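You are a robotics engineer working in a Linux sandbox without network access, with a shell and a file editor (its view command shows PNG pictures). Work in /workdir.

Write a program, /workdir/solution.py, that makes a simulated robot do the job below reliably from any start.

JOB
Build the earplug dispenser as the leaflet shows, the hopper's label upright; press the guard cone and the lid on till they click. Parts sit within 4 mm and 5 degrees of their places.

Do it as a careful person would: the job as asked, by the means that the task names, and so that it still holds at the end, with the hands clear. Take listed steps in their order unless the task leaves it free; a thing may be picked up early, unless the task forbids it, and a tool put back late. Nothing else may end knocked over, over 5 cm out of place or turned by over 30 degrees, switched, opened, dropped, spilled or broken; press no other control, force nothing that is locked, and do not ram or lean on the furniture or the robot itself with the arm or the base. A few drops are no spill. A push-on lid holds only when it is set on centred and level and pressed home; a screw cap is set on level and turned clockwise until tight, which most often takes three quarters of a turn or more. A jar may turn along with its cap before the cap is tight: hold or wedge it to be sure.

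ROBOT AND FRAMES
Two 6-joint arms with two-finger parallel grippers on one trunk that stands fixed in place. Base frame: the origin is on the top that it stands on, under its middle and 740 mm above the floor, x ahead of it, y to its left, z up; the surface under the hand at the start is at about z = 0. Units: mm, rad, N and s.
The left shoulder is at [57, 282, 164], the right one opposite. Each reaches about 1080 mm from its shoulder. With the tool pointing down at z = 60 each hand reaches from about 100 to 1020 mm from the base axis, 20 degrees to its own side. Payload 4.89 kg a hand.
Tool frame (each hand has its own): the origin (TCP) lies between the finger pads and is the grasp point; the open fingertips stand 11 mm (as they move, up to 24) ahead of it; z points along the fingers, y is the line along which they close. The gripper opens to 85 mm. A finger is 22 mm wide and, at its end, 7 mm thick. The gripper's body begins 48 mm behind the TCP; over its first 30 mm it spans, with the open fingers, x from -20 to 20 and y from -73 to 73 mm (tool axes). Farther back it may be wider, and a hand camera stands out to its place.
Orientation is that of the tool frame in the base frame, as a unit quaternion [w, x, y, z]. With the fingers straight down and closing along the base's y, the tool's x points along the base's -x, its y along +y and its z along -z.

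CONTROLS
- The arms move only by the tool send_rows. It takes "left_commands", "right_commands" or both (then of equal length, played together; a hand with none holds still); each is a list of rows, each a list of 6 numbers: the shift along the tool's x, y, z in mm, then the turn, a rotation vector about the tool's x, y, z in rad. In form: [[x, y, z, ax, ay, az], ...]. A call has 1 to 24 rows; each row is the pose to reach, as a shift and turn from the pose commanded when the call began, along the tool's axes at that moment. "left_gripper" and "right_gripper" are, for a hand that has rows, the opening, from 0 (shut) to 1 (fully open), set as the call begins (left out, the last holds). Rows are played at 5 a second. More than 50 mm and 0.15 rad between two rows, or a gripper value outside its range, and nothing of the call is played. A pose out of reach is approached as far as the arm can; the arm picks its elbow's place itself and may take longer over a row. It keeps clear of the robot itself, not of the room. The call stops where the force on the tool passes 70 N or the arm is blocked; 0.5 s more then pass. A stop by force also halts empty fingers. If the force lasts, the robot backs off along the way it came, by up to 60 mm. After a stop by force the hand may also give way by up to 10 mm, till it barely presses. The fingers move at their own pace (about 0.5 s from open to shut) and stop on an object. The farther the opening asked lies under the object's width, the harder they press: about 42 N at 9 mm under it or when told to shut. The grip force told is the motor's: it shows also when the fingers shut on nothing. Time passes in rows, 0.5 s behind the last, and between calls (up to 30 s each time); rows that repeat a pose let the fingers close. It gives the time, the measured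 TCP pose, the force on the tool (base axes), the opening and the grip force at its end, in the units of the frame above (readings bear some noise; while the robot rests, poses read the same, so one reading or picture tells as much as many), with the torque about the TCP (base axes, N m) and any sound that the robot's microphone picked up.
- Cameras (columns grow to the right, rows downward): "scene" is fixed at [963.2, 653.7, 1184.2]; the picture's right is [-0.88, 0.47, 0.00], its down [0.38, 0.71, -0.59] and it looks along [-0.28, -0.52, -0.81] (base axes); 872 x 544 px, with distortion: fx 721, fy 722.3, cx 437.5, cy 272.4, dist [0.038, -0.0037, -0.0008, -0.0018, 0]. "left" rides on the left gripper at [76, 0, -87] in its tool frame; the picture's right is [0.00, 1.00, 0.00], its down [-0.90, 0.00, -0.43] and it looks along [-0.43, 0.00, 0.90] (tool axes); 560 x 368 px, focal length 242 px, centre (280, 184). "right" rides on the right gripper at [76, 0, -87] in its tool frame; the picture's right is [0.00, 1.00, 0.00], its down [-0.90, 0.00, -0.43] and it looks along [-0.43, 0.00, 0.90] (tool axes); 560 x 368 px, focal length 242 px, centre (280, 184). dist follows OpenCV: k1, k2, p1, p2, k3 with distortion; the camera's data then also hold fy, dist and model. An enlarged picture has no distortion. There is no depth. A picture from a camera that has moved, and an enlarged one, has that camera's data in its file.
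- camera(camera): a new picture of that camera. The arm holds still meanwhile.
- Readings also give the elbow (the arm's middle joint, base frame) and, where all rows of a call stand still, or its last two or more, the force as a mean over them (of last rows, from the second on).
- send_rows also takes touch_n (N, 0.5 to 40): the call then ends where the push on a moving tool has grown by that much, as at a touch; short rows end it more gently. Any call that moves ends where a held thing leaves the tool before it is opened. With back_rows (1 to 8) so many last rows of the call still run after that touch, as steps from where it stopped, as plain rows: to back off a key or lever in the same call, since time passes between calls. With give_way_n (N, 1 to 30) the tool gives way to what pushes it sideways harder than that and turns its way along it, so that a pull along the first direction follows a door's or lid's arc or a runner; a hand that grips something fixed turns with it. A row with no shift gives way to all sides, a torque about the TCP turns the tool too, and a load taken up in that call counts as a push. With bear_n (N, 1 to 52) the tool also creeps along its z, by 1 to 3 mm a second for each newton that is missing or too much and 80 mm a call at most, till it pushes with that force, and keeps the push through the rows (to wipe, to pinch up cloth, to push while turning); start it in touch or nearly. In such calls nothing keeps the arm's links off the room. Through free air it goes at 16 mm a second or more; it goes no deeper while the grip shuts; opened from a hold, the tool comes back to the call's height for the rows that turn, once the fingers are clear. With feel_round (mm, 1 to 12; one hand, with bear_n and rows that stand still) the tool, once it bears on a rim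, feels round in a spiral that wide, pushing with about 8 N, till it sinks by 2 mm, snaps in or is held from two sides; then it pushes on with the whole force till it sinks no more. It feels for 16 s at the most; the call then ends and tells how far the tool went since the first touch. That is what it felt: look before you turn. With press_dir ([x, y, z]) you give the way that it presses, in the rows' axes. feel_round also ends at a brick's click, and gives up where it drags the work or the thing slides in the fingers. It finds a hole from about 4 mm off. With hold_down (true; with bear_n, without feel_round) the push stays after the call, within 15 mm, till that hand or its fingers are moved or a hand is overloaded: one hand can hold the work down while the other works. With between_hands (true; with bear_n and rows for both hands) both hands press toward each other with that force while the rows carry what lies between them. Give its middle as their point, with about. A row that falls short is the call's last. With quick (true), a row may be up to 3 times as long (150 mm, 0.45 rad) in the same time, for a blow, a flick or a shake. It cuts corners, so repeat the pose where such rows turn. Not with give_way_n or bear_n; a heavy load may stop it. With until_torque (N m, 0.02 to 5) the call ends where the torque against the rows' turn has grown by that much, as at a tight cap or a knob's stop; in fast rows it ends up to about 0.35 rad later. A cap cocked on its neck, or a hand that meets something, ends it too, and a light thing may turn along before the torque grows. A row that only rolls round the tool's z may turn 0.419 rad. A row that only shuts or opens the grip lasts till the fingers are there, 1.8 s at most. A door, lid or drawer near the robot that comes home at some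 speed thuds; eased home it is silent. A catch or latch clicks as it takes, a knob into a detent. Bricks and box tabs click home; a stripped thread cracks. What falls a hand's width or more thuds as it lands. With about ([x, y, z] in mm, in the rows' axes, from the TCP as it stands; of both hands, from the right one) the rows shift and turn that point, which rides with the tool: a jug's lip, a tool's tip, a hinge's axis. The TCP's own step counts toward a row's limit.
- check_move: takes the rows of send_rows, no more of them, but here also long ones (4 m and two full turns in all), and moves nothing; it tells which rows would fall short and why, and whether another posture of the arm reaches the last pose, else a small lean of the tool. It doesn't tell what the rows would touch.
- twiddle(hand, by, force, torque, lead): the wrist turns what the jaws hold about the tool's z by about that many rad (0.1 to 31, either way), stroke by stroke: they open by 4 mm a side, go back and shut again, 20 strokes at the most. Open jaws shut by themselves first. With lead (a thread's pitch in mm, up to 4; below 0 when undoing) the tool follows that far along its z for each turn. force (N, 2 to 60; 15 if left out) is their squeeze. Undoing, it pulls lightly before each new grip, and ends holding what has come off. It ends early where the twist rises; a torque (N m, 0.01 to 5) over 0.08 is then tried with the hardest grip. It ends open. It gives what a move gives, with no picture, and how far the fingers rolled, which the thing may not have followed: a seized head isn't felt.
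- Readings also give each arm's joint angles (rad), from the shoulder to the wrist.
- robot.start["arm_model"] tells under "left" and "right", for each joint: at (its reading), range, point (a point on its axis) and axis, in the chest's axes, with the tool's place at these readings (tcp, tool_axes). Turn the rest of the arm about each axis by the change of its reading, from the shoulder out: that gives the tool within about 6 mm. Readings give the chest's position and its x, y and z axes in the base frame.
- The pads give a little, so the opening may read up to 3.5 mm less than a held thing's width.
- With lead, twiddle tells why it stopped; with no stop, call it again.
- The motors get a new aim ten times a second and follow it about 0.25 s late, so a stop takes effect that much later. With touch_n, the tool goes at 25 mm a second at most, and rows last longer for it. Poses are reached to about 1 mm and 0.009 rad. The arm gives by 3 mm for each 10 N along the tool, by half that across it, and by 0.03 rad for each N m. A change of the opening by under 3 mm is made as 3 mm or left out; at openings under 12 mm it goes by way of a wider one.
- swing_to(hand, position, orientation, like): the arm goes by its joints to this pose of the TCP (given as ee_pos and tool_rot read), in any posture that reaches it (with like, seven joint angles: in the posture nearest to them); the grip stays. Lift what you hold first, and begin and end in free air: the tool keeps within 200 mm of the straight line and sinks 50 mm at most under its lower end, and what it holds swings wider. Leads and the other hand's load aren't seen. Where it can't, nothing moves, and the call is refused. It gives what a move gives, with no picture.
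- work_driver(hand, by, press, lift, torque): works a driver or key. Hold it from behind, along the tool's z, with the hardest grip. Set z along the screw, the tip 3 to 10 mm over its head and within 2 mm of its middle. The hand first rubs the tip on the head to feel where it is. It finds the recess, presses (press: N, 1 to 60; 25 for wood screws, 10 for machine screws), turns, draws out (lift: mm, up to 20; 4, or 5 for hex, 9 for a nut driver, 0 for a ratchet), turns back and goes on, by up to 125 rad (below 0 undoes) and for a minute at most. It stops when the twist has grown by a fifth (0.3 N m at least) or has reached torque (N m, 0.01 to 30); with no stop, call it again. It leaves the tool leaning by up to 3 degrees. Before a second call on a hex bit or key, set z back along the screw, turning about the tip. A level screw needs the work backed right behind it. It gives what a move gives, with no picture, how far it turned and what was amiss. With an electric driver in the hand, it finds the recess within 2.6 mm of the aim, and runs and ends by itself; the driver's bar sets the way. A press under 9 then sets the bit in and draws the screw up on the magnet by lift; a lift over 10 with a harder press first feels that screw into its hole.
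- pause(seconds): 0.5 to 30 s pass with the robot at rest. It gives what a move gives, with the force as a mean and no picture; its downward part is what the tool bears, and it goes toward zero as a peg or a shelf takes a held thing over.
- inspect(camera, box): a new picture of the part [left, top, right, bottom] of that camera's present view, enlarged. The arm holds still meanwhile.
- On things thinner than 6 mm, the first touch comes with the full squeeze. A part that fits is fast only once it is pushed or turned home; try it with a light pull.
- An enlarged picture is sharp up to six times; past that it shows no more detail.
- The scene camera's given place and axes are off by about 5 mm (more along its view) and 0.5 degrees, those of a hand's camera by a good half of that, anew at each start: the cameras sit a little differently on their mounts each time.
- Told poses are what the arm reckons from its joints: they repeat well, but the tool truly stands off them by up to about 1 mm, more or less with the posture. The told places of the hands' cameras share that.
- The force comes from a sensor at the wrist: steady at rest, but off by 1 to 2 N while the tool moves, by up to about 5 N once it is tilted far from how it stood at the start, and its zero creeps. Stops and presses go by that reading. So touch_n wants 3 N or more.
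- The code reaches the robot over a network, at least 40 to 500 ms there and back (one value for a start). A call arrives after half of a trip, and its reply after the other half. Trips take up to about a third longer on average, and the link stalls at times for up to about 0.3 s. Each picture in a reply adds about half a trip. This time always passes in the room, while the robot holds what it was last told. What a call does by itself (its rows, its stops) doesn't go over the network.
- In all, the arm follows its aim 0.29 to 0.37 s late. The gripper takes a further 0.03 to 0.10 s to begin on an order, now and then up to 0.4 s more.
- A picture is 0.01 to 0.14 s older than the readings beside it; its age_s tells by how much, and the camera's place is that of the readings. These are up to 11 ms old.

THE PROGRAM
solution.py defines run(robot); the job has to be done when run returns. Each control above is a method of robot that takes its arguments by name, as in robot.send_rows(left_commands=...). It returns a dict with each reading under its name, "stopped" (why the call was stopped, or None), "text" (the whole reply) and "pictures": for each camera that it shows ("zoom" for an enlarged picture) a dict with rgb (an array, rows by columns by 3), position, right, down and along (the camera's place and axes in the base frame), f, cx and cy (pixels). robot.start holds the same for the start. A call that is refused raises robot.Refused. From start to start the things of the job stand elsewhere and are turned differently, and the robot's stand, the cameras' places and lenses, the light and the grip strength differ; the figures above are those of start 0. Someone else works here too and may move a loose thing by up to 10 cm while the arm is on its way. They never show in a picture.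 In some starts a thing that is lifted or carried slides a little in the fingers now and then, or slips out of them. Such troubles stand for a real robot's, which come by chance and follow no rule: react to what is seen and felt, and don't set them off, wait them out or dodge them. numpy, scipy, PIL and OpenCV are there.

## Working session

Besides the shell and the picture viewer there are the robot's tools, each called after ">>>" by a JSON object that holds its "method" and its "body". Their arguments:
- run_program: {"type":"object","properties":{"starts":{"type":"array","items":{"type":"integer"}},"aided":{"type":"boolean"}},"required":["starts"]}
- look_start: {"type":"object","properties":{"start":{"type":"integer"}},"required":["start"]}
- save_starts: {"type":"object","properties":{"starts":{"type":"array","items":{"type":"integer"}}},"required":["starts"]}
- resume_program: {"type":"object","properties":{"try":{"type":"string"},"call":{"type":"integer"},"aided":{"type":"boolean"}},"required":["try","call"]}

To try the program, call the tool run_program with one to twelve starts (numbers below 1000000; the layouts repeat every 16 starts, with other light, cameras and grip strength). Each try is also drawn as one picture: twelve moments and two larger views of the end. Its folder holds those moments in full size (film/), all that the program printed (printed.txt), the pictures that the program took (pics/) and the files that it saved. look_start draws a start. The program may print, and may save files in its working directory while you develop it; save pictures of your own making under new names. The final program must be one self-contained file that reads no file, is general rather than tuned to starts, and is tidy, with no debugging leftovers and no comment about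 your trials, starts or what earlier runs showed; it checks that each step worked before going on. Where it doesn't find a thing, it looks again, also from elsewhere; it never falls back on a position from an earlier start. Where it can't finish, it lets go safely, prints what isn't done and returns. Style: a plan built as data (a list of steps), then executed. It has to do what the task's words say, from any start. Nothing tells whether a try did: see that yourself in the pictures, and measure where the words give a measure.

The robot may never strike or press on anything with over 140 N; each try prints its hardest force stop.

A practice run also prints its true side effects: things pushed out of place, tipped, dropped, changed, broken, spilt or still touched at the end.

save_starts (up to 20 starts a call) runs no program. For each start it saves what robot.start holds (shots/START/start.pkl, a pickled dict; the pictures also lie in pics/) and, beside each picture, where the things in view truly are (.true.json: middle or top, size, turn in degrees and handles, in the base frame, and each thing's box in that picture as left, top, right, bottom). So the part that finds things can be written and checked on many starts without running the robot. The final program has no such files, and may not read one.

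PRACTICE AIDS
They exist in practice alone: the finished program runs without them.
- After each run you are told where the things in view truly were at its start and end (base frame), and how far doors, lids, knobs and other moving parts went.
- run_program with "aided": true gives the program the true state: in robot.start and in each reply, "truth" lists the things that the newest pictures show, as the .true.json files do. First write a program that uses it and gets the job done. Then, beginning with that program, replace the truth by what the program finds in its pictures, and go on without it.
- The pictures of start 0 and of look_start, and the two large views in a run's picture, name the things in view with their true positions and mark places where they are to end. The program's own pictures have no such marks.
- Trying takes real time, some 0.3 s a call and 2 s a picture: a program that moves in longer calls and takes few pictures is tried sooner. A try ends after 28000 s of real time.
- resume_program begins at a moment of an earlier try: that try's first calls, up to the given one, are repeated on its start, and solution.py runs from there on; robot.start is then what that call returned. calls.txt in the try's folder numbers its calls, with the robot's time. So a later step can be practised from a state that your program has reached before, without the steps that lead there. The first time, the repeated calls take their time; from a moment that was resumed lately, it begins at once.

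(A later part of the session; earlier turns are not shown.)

>>> {"method": "run_program", "body": {"starts": [112,113,114,115,116,117,118,119,120,121,122,131]}}

```text
start 112: the program ran to its end; ended at 475 s after 221 calls; force stops 0; side effects: none; picture: runs/035_start112/film.png
truly, at the start (base frame, mm): dispenser foot middle [502.0, -23.0, 18.0], turned -25.0 degrees; dispenser leg middle [567.0, -385.0, 49.0], turned 95.0 degrees; dispenser leg middle [562.0, -325.0, 49.0], turned 95.0 degrees; dispenser leg middle [556.0, -266.0, 49.0], turned 95.0 degrees; catch dish middle [470.0, -257.0, 16.0], turned 95.0 degrees; wheel housing middle [409.0, -365.0, 32.0], turned 95.0 degrees; metering wheel middle [545.0, 206.0, 18.0], turned 87.0 degrees; clear hopper middle [441.0, 334.0, 52.0], turned -44.0 degrees; guard cone middle [551.0, 315.0, 18.0], turned 87.0 degrees; hopper lid middle [426.0, 211.0, 21.0], turned 87.0 degrees; leg tray middle [476.0, -318.0, 12.0], turned 95.0 degrees; hopper tray middle [478.0, 264.0, 6.0], turned 87.0 degrees; leaflet middle [189.0, -82.0, 133.0], turned 87.0 degrees
truly, at the end (base frame, mm): dispenser foot middle [502.0, -23.0, 18.0], turned -25.0 degrees; dispenser leg middle [534.0, -69.0, 59.0], turned 100.0 degrees; dispenser leg middle [446.0, -28.0, 59.0], turned 120.0 degrees; dispenser leg middle [526.0, 27.0, 59.0], turned 111.0 degrees; catch dish middle [503.0, -23.0, 26.0], turned 90.0 degrees; wheel housing middle [492.0, -24.0, 116.0], turned 94.0 degrees; metering wheel middle [503.0, -23.0, 118.0], turned 95.0 degrees; clear hopper middle [503.0, -24.0, 166.0], turned -39.0 degrees; guard cone middle [503.0, -23.0, 146.0], turned 91.0 degrees; hopper lid middle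 [503.0, -24.0, 223.0], turned 91.0 degrees; leg tray middle [476.0, -318.0, 12.0], turned 95.0 degrees; hopper tray middle [478.0, 264.0, 6.0], turned 87.0 degrees; leaflet middle [208.0, -90.0, 133.0], turned 92.0 degrees
The dispenser is built.

start 113: the program ran to its end; ended at 492 s after 222 calls; force stops 0; side effects: none; picture: runs/035_start113/film.png
truly, at the start (base frame, mm): dispenser foot middle [628.0, -88.0, 18.0], turned 41.0 degrees; dispenser leg middle [597.0, -468.0, 49.0], turned 79.0 degrees; dispenser leg middle [608.0, -409.0, 49.0], turned 79.0 degrees; dispenser leg middle [619.0, -350.0, 49.0], turned 79.0 degrees; catch dish middle [539.0, -317.0, 16.0], turned 79.0 degrees; wheel housing middle [451.0, -404.0, 32.0], turned 79.0 degrees; metering wheel middle [621.0, 146.0, 18.0], turned 90.0 degrees; clear hopper middle [487.0, 254.0, 52.0], turned 90.0 degrees; guard cone middle [586.0, 256.0, 18.0], turned 63.0 degrees; hopper lid middle [501.0, 146.0, 21.0], turned 90.0 degrees; hopper tray middle [552.0, 202.0, 6.0], turned 90.0 degrees; leg tray middle [527.0, -378.0, 12.0], turned 79.0 degrees; leaflet middle [216.0, -62.0, 133.0], turned 80.0 degrees
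truly, at the end (base frame, mm): dispenser foot middle [628.0, -88.0, 18.0], turned 41.0 degrees; dispenser leg middle [609.0, -140.0, 59.0], turned 58.0 degrees; dispenser leg middle [683.0, -78.0, 59.0], turned 79.0 degrees; dispenser leg middle [592.0, -45.0, 59.0], turned 50.0 degrees; catch dish middle [628.0, -88.0, 26.0], turned 89.0 degrees; wheel housing middle [621.0, -80.0, 116.0], turned 41.0 degrees; metering wheel middle [629.0, -88.0, 118.0], turned 101.0 degrees; clear hopper middle [628.0, -88.0, 166.0], turned 90.0 degrees; guard cone middle [628.0, -88.0, 146.0], turned 33.0 degrees; hopper lid middle [628.0, -88.0, 223.0], turned 90.0 degrees; leg tray middle [527.0, -378.0, 12.0], turned 79.0 degrees; hopper tray middle [552.0, 202.0, 6.0], turned 90.0 degrees; leaflet middle [248.0, -77.0, 133.0], turned 89.0 degrees
The dispenser is built.

start 114: the program ran to its end; ended at 501 s after 230 calls; force stops 0; side effects: none; picture: runs/035_start114/film.png
truly, at the start (base frame, mm): dispenser foot middle [573.0, -3.0, 18.0], turned 70.0 degrees; dispenser leg middle [599.0, -386.0, 49.0], turned 97.0 degrees; dispenser leg middle [592.0, -326.0, 49.0], turned 97.0 degrees; dispenser leg middle [584.0, -267.0, 49.0], turned 97.0 degrees; catch dish middle [497.0, -261.0, 16.0], turned 97.0 degrees; wheel housing middle [441.0, -371.0, 32.0], turned 97.0 degrees; metering wheel middle [585.0, 188.0, 18.0], turned 80.0 degrees; clear hopper middle [499.0, 334.0, 52.0], turned 18.0 degrees; guard cone middle [604.0, 296.0, 18.0], turned 80.0 degrees; hopper lid middle [467.0, 208.0, 21.0], turned 80.0 degrees; hopper tray middle [526.0, 255.0, 6.0], turned 80.0 degrees; leg tray middle [505.0, -323.0, 12.0], turned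 97.0 degrees
truly, at the end (base frame, mm): dispenser foot middle [573.0, -3.0, 18.0], turned 70.0 degrees; dispenser leg middle [520.0, 16.0, 59.0], turned 97.0 degrees; dispenser leg middle [616.0, 32.0, 59.0], turned 127.0 degrees; dispenser leg middle [582.0, -58.0, 59.0], turned 98.0 degrees; catch dish middle [573.0, -4.0, 26.0], turned 57.0 degrees; wheel housing middle [563.0, 0.0, 116.0], turned 70.0 degrees; metering wheel middle [572.0, -3.0, 118.0], turned 70.0 degrees; clear hopper middle [572.0, -3.0, 166.0], turned 17.0 degrees; guard cone middle [573.0, -3.0, 146.0], turned 80.0 degrees; hopper lid middle [572.0, -3.0, 223.0], turned 79.0 degrees; leg tray middle [505.0, -323.0, 12.0], turned 97.0 degrees; hopper tray middle [526.0, 255.0, 6.0], turned 80.0 degrees; leaflet middle [222.0, -94.0, 133.0], turned 90.0 degrees
The dispenser is built.

start 115: the program ran to its end; ended at 471 s after 223 calls; force stops 0; side effects: none; picture: runs/035_start115/film.png
truly, at the start (base frame, mm): dispenser foot middle [534.0, -94.0, 18.0], turned -120.0 degrees; dispenser leg middle [613.0, -438.0, 49.0], turned 93.0 degrees; dispenser leg middle [609.0, -378.0, 49.0], turned 93.0 degrees; dispenser leg middle [606.0, -318.0, 49.0], turned 93.0 degrees; catch dish middle [521.0, -305.0, 16.0], turned 93.0 degrees; wheel housing middle [456.0, -411.0, 32.0], turned 93.0 degrees; metering wheel middle [576.0, 110.0, 18.0], turned 69.0 degrees; clear hopper middle [489.0, 259.0, 52.0], turned 69.0 degrees; guard cone middle [592.0, 209.0, 18.0], turned -106.0 degrees; hopper lid middle [464.0, 153.0, 21.0], turned 69.0 degrees; hopper tray middle [531.0, 187.0, 6.0], turned 69.0 degrees; leaflet middle [195.0, -71.0, 133.0],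 turned 80.0 degrees; leg tray middle [524.0, -367.0, 12.0], turned 93.0 degrees
truly, at the end (base frame, mm): dispenser foot middle [534.0, -94.0, 18.0], turned -120.0 degrees; dispenser leg middle [582.0, -121.0, 59.0], turned 93.0 degrees; dispenser leg middle [485.0, -122.0, 59.0], turned 105.0 degrees; dispenser leg middle [533.0, -38.0, 59.0], turned 112.0 degrees; catch dish middle [534.0, -94.0, 26.0], turned 53.0 degrees; wheel housing middle [525.0, -99.0, 116.0], turned 120.0 degrees; metering wheel middle [533.0, -94.0, 118.0], turned 60.0 degrees; clear hopper middle [533.0, -94.0, 166.0], turned 69.0 degrees; guard cone middle [534.0, -94.0, 146.0], turned -105.0 degrees; hopper lid middle [533.0, -94.0, 223.0], turned 69.0 degrees; leg tray middle [524.0, -367.0, 12.0], turned 93.0 degrees; hopper tray middle [531.0, 187.0, 6.0], turned 69.0 degrees; leaflet middle [231.0, -87.0, 133.0], turned 90.0 degrees
The dispenser is built.

start 116: the program ran to its end; ended at 518 s after 231 calls; force stops 0; side effects: none; picture: runs/035_start116/film.png
truly, at the start (base frame, mm): dispenser foot middle [604.0, 29.0, 18.0], turned -144.0 degrees; dispenser leg middle [634.0, -335.0, 49.0], turned 106.0 degrees; dispenser leg middle [617.0, -277.0, 49.0], turned 106.0 degrees; dispenser leg middle [600.0, -220.0, 49.0], turned 106.0 degrees; catch dish middle [514.0, -227.0, 16.0], turned 106.0 degrees; wheel housing middle [475.0, -345.0, 32.0], turned 106.0 degrees; metering wheel middle [572.0, 222.0, 18.0], turned 80.0 degrees; clear hopper middle [474.0, 371.0, 52.0], turned 53.0 degrees; guard cone middle [591.0, 330.0, 18.0], turned 80.0 degrees; hopper lid middle [454.0, 242.0, 21.0], turned 80.0 degrees; hopper tray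 middle [513.0, 289.0, 6.0], turned 80.0 degrees; leg tray middle [531.0, -287.0, 12.0], turned 106.0 degrees; leaflet middle [206.0, 94.0, 133.0], turned 95.0 degrees
truly, at the end (base frame, mm): dispenser foot middle [604.0, 29.0, 18.0], turned -144.0 degrees; dispenser leg middle [627.0, 80.0, 59.0], turned 121.0 degrees; dispenser leg middle [636.0, -16.0, 59.0], turned 101.0 degrees; dispenser leg middle [548.0, 23.0, 59.0], turned 111.0 degrees; catch dish middle [604.0, 29.0, 26.0], turned 92.0 degrees; wheel housing middle [593.0, 28.0, 116.0], turned 96.0 degrees; metering wheel middle [604.0, 29.0, 118.0], turned 96.0 degrees; clear hopper middle [603.0, 29.0, 166.0], turned 49.0 degrees; guard cone middle [604.0, 29.0, 146.0], turned 75.0 degrees; hopper lid middle [603.0, 29.0, 223.0], turned 76.0 degrees; hopper tray middle [513.0, 289.0, 6.0], turned 80.0 degrees; leg tray middle [531.0, -287.0, 12.0], turned 106.0 degrees; leaflet middle [221.0, 99.0, 133.0], turned 91.0 degrees
The dispenser is built.

start 117: the program ran to its end; ended at 553 s after 227 calls; force stops 0; side effects: none; picture: runs/035_start117/film.png
truly, at the start (base frame, mm): dispenser foot middle [505.0, -35.0, 18.0], turned -3.0 degrees; dispenser leg middle [604.0, -367.0, 49.0], turned 84.0 degrees; dispenser leg middle [610.0, -307.0, 49.0], turned 84.0 degrees; dispenser leg middle [616.0, -247.0, 49.0], turned 84.0 degrees; catch dish middle [533.0, -222.0, 16.0], turned 84.0 degrees; wheel housing middle [453.0, -317.0, 32.0], turned 84.0 degrees; metering wheel middle [575.0, 170.0, 18.0], turned 72.0 degrees; clear hopper middle [500.0, 331.0, 52.0], turned 158.0 degrees; guard cone middle [590.0, 282.0, 18.0], turned -102.0 degrees; hopper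 lid middle [461.0, 207.0, 21.0], turned 72.0 degrees; hopper tray middle [526.0, 244.0, 6.0], turned 72.0 degrees; leg tray middle [527.0, -284.0, 12.0], turned 84.0 degrees
truly, at the end (base frame, mm): dispenser foot middle [505.0, -35.0, 18.0], turned -3.0 degrees; dispenser leg middle [552.0, -66.0, 59.0], turned 76.0 degrees; dispenser leg middle [508.0, 21.0, 59.0], turned 51.0 degrees; dispenser leg middle [455.0, -60.0, 59.0], turned 81.0 degrees; catch dish middle [505.0, -35.0, 26.0], turned 51.0 degrees; wheel housing middle [496.0, -40.0, 116.0], turned 117.0 degrees; metering wheel middle [505.0, -35.0, 118.0], turned 57.0 degrees; clear hopper middle [505.0, -35.0, 166.0], turned 154.0 degrees; guard cone middle [505.0, -35.0, 146.0], turned -106.0 degrees; hopper lid middle [505.0, -35.0, 223.0], turned 69.0 degrees; leg tray middle [527.0, -284.0, 12.0], turned 84.0 degrees; hopper tray middle [526.0, 244.0, 6.0], turned 72.0 degrees; leaflet middle [219.0, 49.0, 133.0], turned 91.0 degrees
The dispenser is built.

start 118: the program ran to its end; ended at 474 s after 222 calls; force stops 0; side effects: none; picture: runs/035_start118/film.png
truly, at the start (base frame, mm): dispenser foot middle [471.0, 70.0, 18.0], turned 80.0 degrees; dispenser leg middle [578.0, -292.0, 49.0], turned 84.0 degrees; dispenser leg middle [584.0, -233.0, 49.0], turned 84.0 degrees; dispenser leg middle [590.0, -173.0, 49.0], turned 84.0 degrees; catch dish middle [507.0, -148.0, 16.0], turned 84.0 degrees; wheel housing middle [427.0, -243.0, 32.0], turned 84.0 degrees; metering wheel middle [577.0, 286.0, 18.0], turned 98.0 degrees; clear hopper middle [429.0, 374.0, 52.0], turned 98.0 degrees; guard cone middle [520.0, 385.0, 18.0], turned -71.0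 degrees; hopper lid middle [458.0, 269.0, 21.0], turned 98.0 degrees; hopper tray middle [500.0, 331.0, 6.0], turned 98.0 degrees; leg tray middle [501.0, -210.0, 12.0], turned 84.0 degrees; leaflet middle [189.0, 37.0, 133.0], turned 99.0 degrees
truly, at the end (base frame, mm): dispenser foot middle [471.0, 70.0, 18.0], turned 80.0 degrees; dispenser leg middle [507.0, 113.0, 59.0], turned 41.0 degrees; dispenser leg middle [490.0, 17.0, 59.0], turned 84.0 degrees; catch dish middle [472.0, 70.0, 26.0], turned 66.0 degrees; wheel housing middle [461.0, 72.0, 116.0], turned 80.0 degrees; metering wheel middle [471.0, 70.0, 118.0], turned 80.0 degrees; clear hopper middle [472.0, 69.0, 166.0], turned 97.0 degrees; guard cone middle [471.0, 70.0, 146.0], turned -41.0 degrees; hopper lid middle [472.0, 69.0, 223.0], turned 97.0 degrees; hopper tray middle [500.0, 331.0, 6.0], turned 98.0 degrees; leg tray middle [501.0, -210.0, 12.0], turned 84.0 degrees; leaflet middle [217.0, 38.0, 133.0], turned 93.0 degrees
The dispenser is built.

start 119: the program ran to its end; ended at 508 s after 224 calls; force stops 0; side effects: none; picture: runs/035_start119/film.png
truly, at the start (base frame, mm): dispenser foot middle [523.0, -30.0, 18.0], turned 12.0 degrees; dispenser leg middle [594.0, -377.0, 49.0], turned 79.0 degrees; dispenser leg middle [605.0, -318.0, 49.0], turned 79.0 degrees; dispenser leg middle [617.0, -259.0, 49.0], turned 79.0 degrees; catch dish middle [536.0, -226.0, 16.0], turned 79.0 degrees; wheel housing middle [448.0, -313.0, 32.0], turned 79.0 degrees; metering wheel middle [588.0, 175.0, 18.0], turned 79.0 degrees; clear hopper middle [475.0, 305.0, 52.0], turned 79.0 degrees; guard cone middle [580.0, 284.0, 18.0], turned -14.0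 degrees; hopper lid middle [470.0, 196.0, 21.0], turned 79.0 degrees; leg tray middle [525.0, -287.0, 12.0], turned 79.0 degrees; hopper tray middle [529.0, 242.0, 6.0], turned 79.0 degrees; leaflet middle [213.0, -100.0, 133.0], turned 80.0 degrees
truly, at the end (base frame, mm): dispenser foot middle [523.0, -29.0, 18.0], turned 12.0 degrees; dispenser leg middle [481.0, -67.0, 59.0], turned 60.0 degrees; dispenser leg middle [576.0, -47.0, 59.0], turned 80.0 degrees; dispenser leg middle [511.0, 25.0, 59.0], turned 50.0 degrees; catch dish middle [523.0, -30.0, 26.0], turned 60.0 degrees; wheel housing middle [515.0, -36.0, 116.0], turned 132.0 degrees; metering wheel middle [522.0, -29.0, 118.0], turned 72.0 degrees; clear hopper middle [523.0, -29.0, 166.0], turned 81.0 degrees; guard cone middle [523.0, -29.0, 146.0], turned -13.0 degrees; hopper lid middle [523.0, -29.0, 223.0], turned 79.0 degrees; leg tray middle [525.0, -287.0, 12.0], turned 79.0 degrees; hopper tray middle [529.0, 242.0, 6.0], turned 79.0 degrees; leaflet middle [233.0, -111.0, 133.0], turned 86.0 degrees
The dispenser is built.

start 120: the program ran to its end; ended at 496 s after 233 calls; force stops 0; side effects: none; picture: runs/035_start120/film.png
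truly, at the start (base frame, mm): dispenser foot middle [545.0, 8.0, 18.0], turned 162.0 degrees; dispenser leg middle [596.0, -345.0, 49.0], turned 76.0 degrees; dispenser leg middle [611.0, -286.0, 49.0], turned 76.0 degrees; dispenser leg middle [625.0, -228.0, 49.0], turned 76.0 degrees; catch dish middle [547.0, -191.0, 16.0], turned 76.0 degrees; wheel housing middle [454.0, -273.0, 32.0], turned 76.0 degrees; metering wheel middle [615.0, 186.0, 18.0], turned 84.0 degrees; clear hopper middle [492.0, 306.0, 52.0], turned 84.0 degrees; guard cone middle [598.0, 299.0, 18.0], turned -95.0 degrees; hopper lid middle [496.0, 197.0, 21.0], turned 84.0 degrees; leg tray middle [532.0, -251.0, 12.0], turned 76.0 degrees; hopper tray middle [551.0, 248.0, 6.0], turned 84.0 degrees
truly, at the end (base frame, mm): dispenser foot middle [545.0, 8.0, 18.0], turned 162.0 degrees; dispenser leg middle [528.0, -45.0, 59.0], turned 77.0 degrees; dispenser leg middle [508.0, 50.0, 59.0], turned 58.0 degrees; dispenser leg middle [600.0, 19.0, 59.0], turned 79.0 degrees; catch dish middle [545.0, 8.0, 26.0], turned 87.0 degrees; wheel housing middle [538.0, 16.0, 116.0], turned 42.0 degrees; metering wheel middle [545.0, 8.0, 118.0], turned 102.0 degrees; clear hopper middle [546.0, 8.0, 166.0], turned 86.0 degrees; guard cone middle [545.0, 8.0, 146.0], turned -103.0 degrees; hopper lid middle [546.0, 8.0, 223.0], turned 83.0 degrees; leg tray middle [532.0, -251.0, 12.0], turned 76.0 degrees; hopper tray middle [551.0, 248.0, 6.0], turned 84.0 degrees; leaflet middle [215.0, 47.0, 133.0], turned 97.0 degrees
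The dispenser is built.

start 121: the program ran to its end; ended at 516 s after 223 calls; force stops 0; side effects: none; picture: runs/035_start121/film.png
truly, at the start (base frame, mm): dispenser foot middle [608.0, -22.0, 18.0], turned -166.0 degrees; dispenser leg middle [634.0, -381.0, 49.0], turned 94.0 degrees; dispenser leg middle [630.0, -321.0, 49.0], turned 94.0 degrees; dispenser leg middle [626.0, -262.0, 49.0], turned 94.0 degrees; catch dish middle [540.0, -251.0, 16.0], turned 94.0 degrees; wheel housing middle [477.0, -357.0, 32.0], turned 94.0 degrees; metering wheel middle [584.0, 175.0, 18.0], turned 83.0 degrees; clear hopper middle [462.0, 298.0, 52.0], turned 83.0 degrees; guard cone middle [568.0, 302.0, 18.0], turned 119.0 degrees; hopper lid middle [464.0, 189.0, 21.0], turned 83.0 degrees; hopper tray middle [521.0, 238.0, 6.0], turned 83.0 degrees; leg tray middle [545.0, -312.0, 12.0], turned 94.0 degrees
truly, at the end (base frame, mm): dispenser foot middle [608.0, -22.0, 18.0], turned -166.0 degrees; dispenser leg middle [648.0, 16.0, 59.0], turned 69.0 degrees; dispenser leg middle [621.0, -77.0, 59.0], turned 97.0 degrees; dispenser leg middle [554.0, -6.0, 59.0], turned 114.0 degrees; catch dish middle [607.0, -23.0, 26.0], turned 61.0 degrees; wheel housing middle [598.0, -20.0, 116.0], turned 73.0 degrees; metering wheel middle [608.0, -23.0, 118.0], turned 73.0 degrees; clear hopper middle [608.0, -22.0, 166.0], turned 87.0 degrees; guard cone middle [608.0, -23.0, 146.0], turned 143.0 degrees; hopper lid middle [608.0, -22.0, 223.0], turned 86.0 degrees; leg tray middle [545.0, -312.0, 12.0], turned 94.0 degrees; hopper tray middle [521.0, 238.0, 6.0], turned 83.0 degrees; leaflet middle [215.0, -15.0, 133.0], turned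 98.0 degrees
The dispenser is built.

start 122: the program ran to its end; ended at 530 s after 232 calls; force stops 0; side effects: none; picture: runs/035_start122/film.png
truly, at the start (base frame, mm): dispenser foot middle [595.0, -38.0, 18.0], turned 177.0 degrees; dispenser leg middle [605.0, -375.0, 49.0], turned 94.0 degrees; dispenser leg middle [602.0, -315.0, 49.0], turned 94.0 degrees; dispenser leg middle [598.0, -255.0, 49.0], turned 94.0 degrees; catch dish middle [512.0, -243.0, 16.0], turned 94.0 degrees; wheel housing middle [448.0, -349.0, 32.0], turned 94.0 degrees; metering wheel middle [597.0, 158.0, 18.0], turned 79.0 degrees; clear hopper middle [516.0, 306.0, 52.0], turned -141.0 degrees; guard cone middle [618.0, 266.0, 18.0], turned 79.0 degrees; hopper lid middle [479.0, 180.0, 21.0], turned 79.0 degrees; leg tray middle [516.0, -305.0, 12.0], turned 94.0 degrees; hopper tray middle [539.0, 225.0, 6.0], turned 79.0 degrees; leaflet middle [224.0, -101.0, 133.0], turned 83.0 degrees
truly, at the end (base frame, mm): dispenser foot middle [595.0, -38.0, 18.0], turned 177.0 degrees; dispenser leg middle [548.0, -7.0, 59.0], turned 120.0 degrees; dispenser leg middle [592.0, -93.0, 59.0], turned 120.0 degrees; dispenser leg middle [645.0, -12.0, 59.0], turned 91.0 degrees; catch dish middle [594.0, -37.0, 26.0], turned 110.0 degrees; wheel housing middle [586.0, -32.0, 116.0], turned 57.0 degrees; metering wheel middle [595.0, -38.0, 118.0], turned 57.0 degrees; clear hopper middle [595.0, -37.0, 166.0], turned -143.0 degrees; guard cone middle [595.0, -37.0, 146.0], turned 76.0 degrees; hopper lid middle [595.0, -37.0, 223.0], turned 76.0 degrees; leg tray middle [516.0, -305.0, 12.0], turned 94.0 degrees; hopper tray middle [539.0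, 225.0, 6.0], turned 79.0 degrees; leaflet middle [227.0, -103.0, 133.0], turned 84.0 degrees
The dispenser is built.

start 131: the program ran to its end; ended at 498 s after 224 calls; force stops 0; side effects: none; picture: runs/035_start131/film.png
truly, at the start (base frame, mm): dispenser foot middle [534.0, -94.0, 18.0], turned -120.0 degrees; dispenser leg middle [613.0, -438.0, 49.0], turned 93.0 degrees; dispenser leg middle [609.0, -378.0, 49.0], turned 93.0 degrees; dispenser leg middle [606.0, -318.0, 49.0], turned 93.0 degrees; catch dish middle [521.0, -305.0, 16.0], turned 93.0 degrees; wheel housing middle [456.0, -411.0, 32.0], turned 93.0 degrees; metering wheel middle [576.0, 110.0, 18.0], turned 69.0 degrees; clear hopper middle [489.0, 259.0, 52.0], turned 69.0 degrees; guard cone middle [592.0, 209.0, 18.0], turned -106.0 degrees; hopper lid middle [464.0, 153.0, 21.0], turned 69.0 degrees; leg tray middle [524.0, -367.0, 12.0], turned 93.0 degrees; hopper tray middle [531.0, 187.0, 6.0], turned 69.0 degrees; leaflet middle [195.0, -71.0, 133.0], turned 80.0 degrees
truly, at the end (base frame, mm): dispenser foot middle [534.0, -94.0, 18.0], turned -120.0 degrees; dispenser leg middle [582.0, -121.0, 59.0], turned 105.0 degrees; dispenser leg middle [485.0, -122.0, 59.0], turned 113.0 degrees; dispenser leg middle [533.0, -38.0, 59.0], turned 114.0 degrees; catch dish middle [534.0, -94.0, 26.0], turned 113.0 degrees; wheel housing middle [524.0, -99.0, 116.0], turned 120.0 degrees; metering wheel middle [534.0, -94.0, 118.0], turned 60.0 degrees; clear hopper middle [534.0, -93.0, 166.0], turned 69.0 degrees; guard cone middle [533.0, -94.0, 146.0], turned -105.0 degrees; hopper lid middle [534.0, -93.0, 223.0], turned 69.0 degrees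; leg tray middle [524.0, -367.0, 12.0], turned 93.0 degrees; hopper tray middle [531.0, 187.0, 6.0], turned 69.0 degrees; leaflet middle [231.0, -87.0, 133.0], turned 90.0 degrees
The dispenser is built.
```

View /workdir/runs/035_start118/film.png

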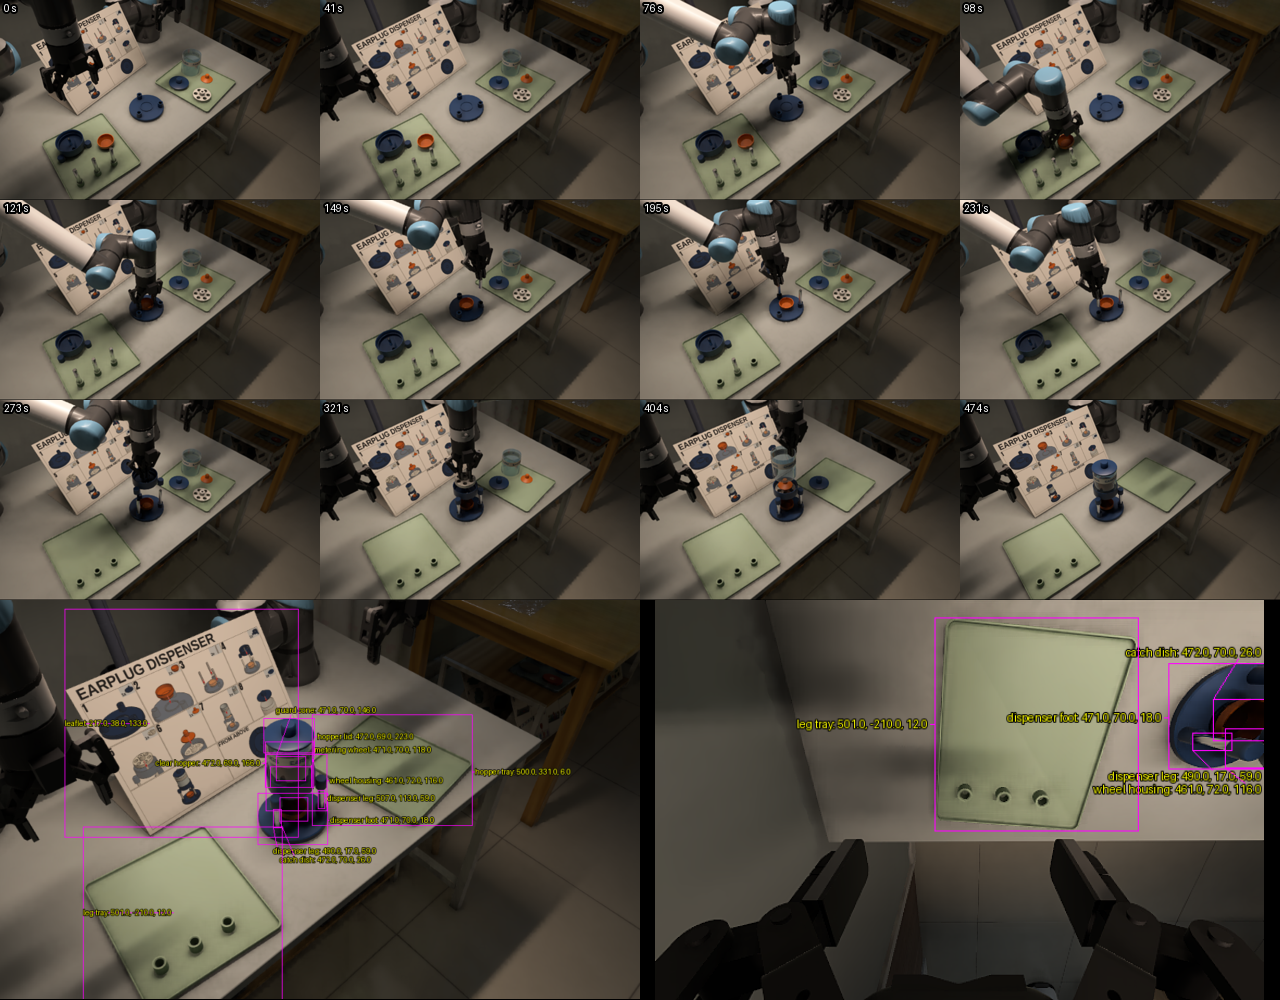

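```bash
cd /workdir && ls runs/035_start118 runs/035_start118/film && ls runs/035_start118/pics | tail -40 && cat runs/035_start118/printed.txt && for s in 112 113 114 115 116 117 118 119 120 121 122 131; do echo "== $s"; cat runs/035_start$s/printed.txt; done
```

```text
runs/035_start118:
calls.txt
film
film.png
pics
printed.txt
solution.py

runs/035_start118/film:
00_0s.png
01_41s.png
02_76s.png
03_98s.png
04_121s.png
05_149s.png
06_195s.png
07_231s.png
08_273s.png
09_321s.png
10_404s.png
11_474s.png
190_zoom.json
190_zoom.png
193_zoom.json
193_zoom.png
197_zoom.json
197_zoom.png
198_zoom.json
198_zoom.png
200_zoom.json
200_zoom.png
207_zoom.json
207_zoom.png
211_zoom.json
211_zoom.png
214_zoom.json
214_zoom.png
217_zoom.json
217_zoom.png
222_zoom.json
222_zoom.png
223_zoom.json
223_zoom.png
225_zoom.json
225_zoom.png
231_zoom.json
231_zoom.png
236_zoom.json
236_zoom.png
239_zoom.json
239_zoom.png
242_zoom.json
242_zoom.png
246_zoom.json
246_zoom.png
247_zoom.json
247_zoom.png
249_zoom.json
249_zoom.png
256_zoom.json
256_zoom.png
The dispenser is built.
== 112
The dispenser is built.
== 113
The dispenser is built.
== 114
The dispenser is built.
== 115
The dispenser is built.
== 116
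The dispenser is built.
== 117
The dispenser is built.
== 118
The dispenser is built.
== 119
The dispenser is built.
== 120
The dispenser is built.
== 121
The dispenser is built.
== 122
The dispenser is built.
== 131
The dispenser is built.
```

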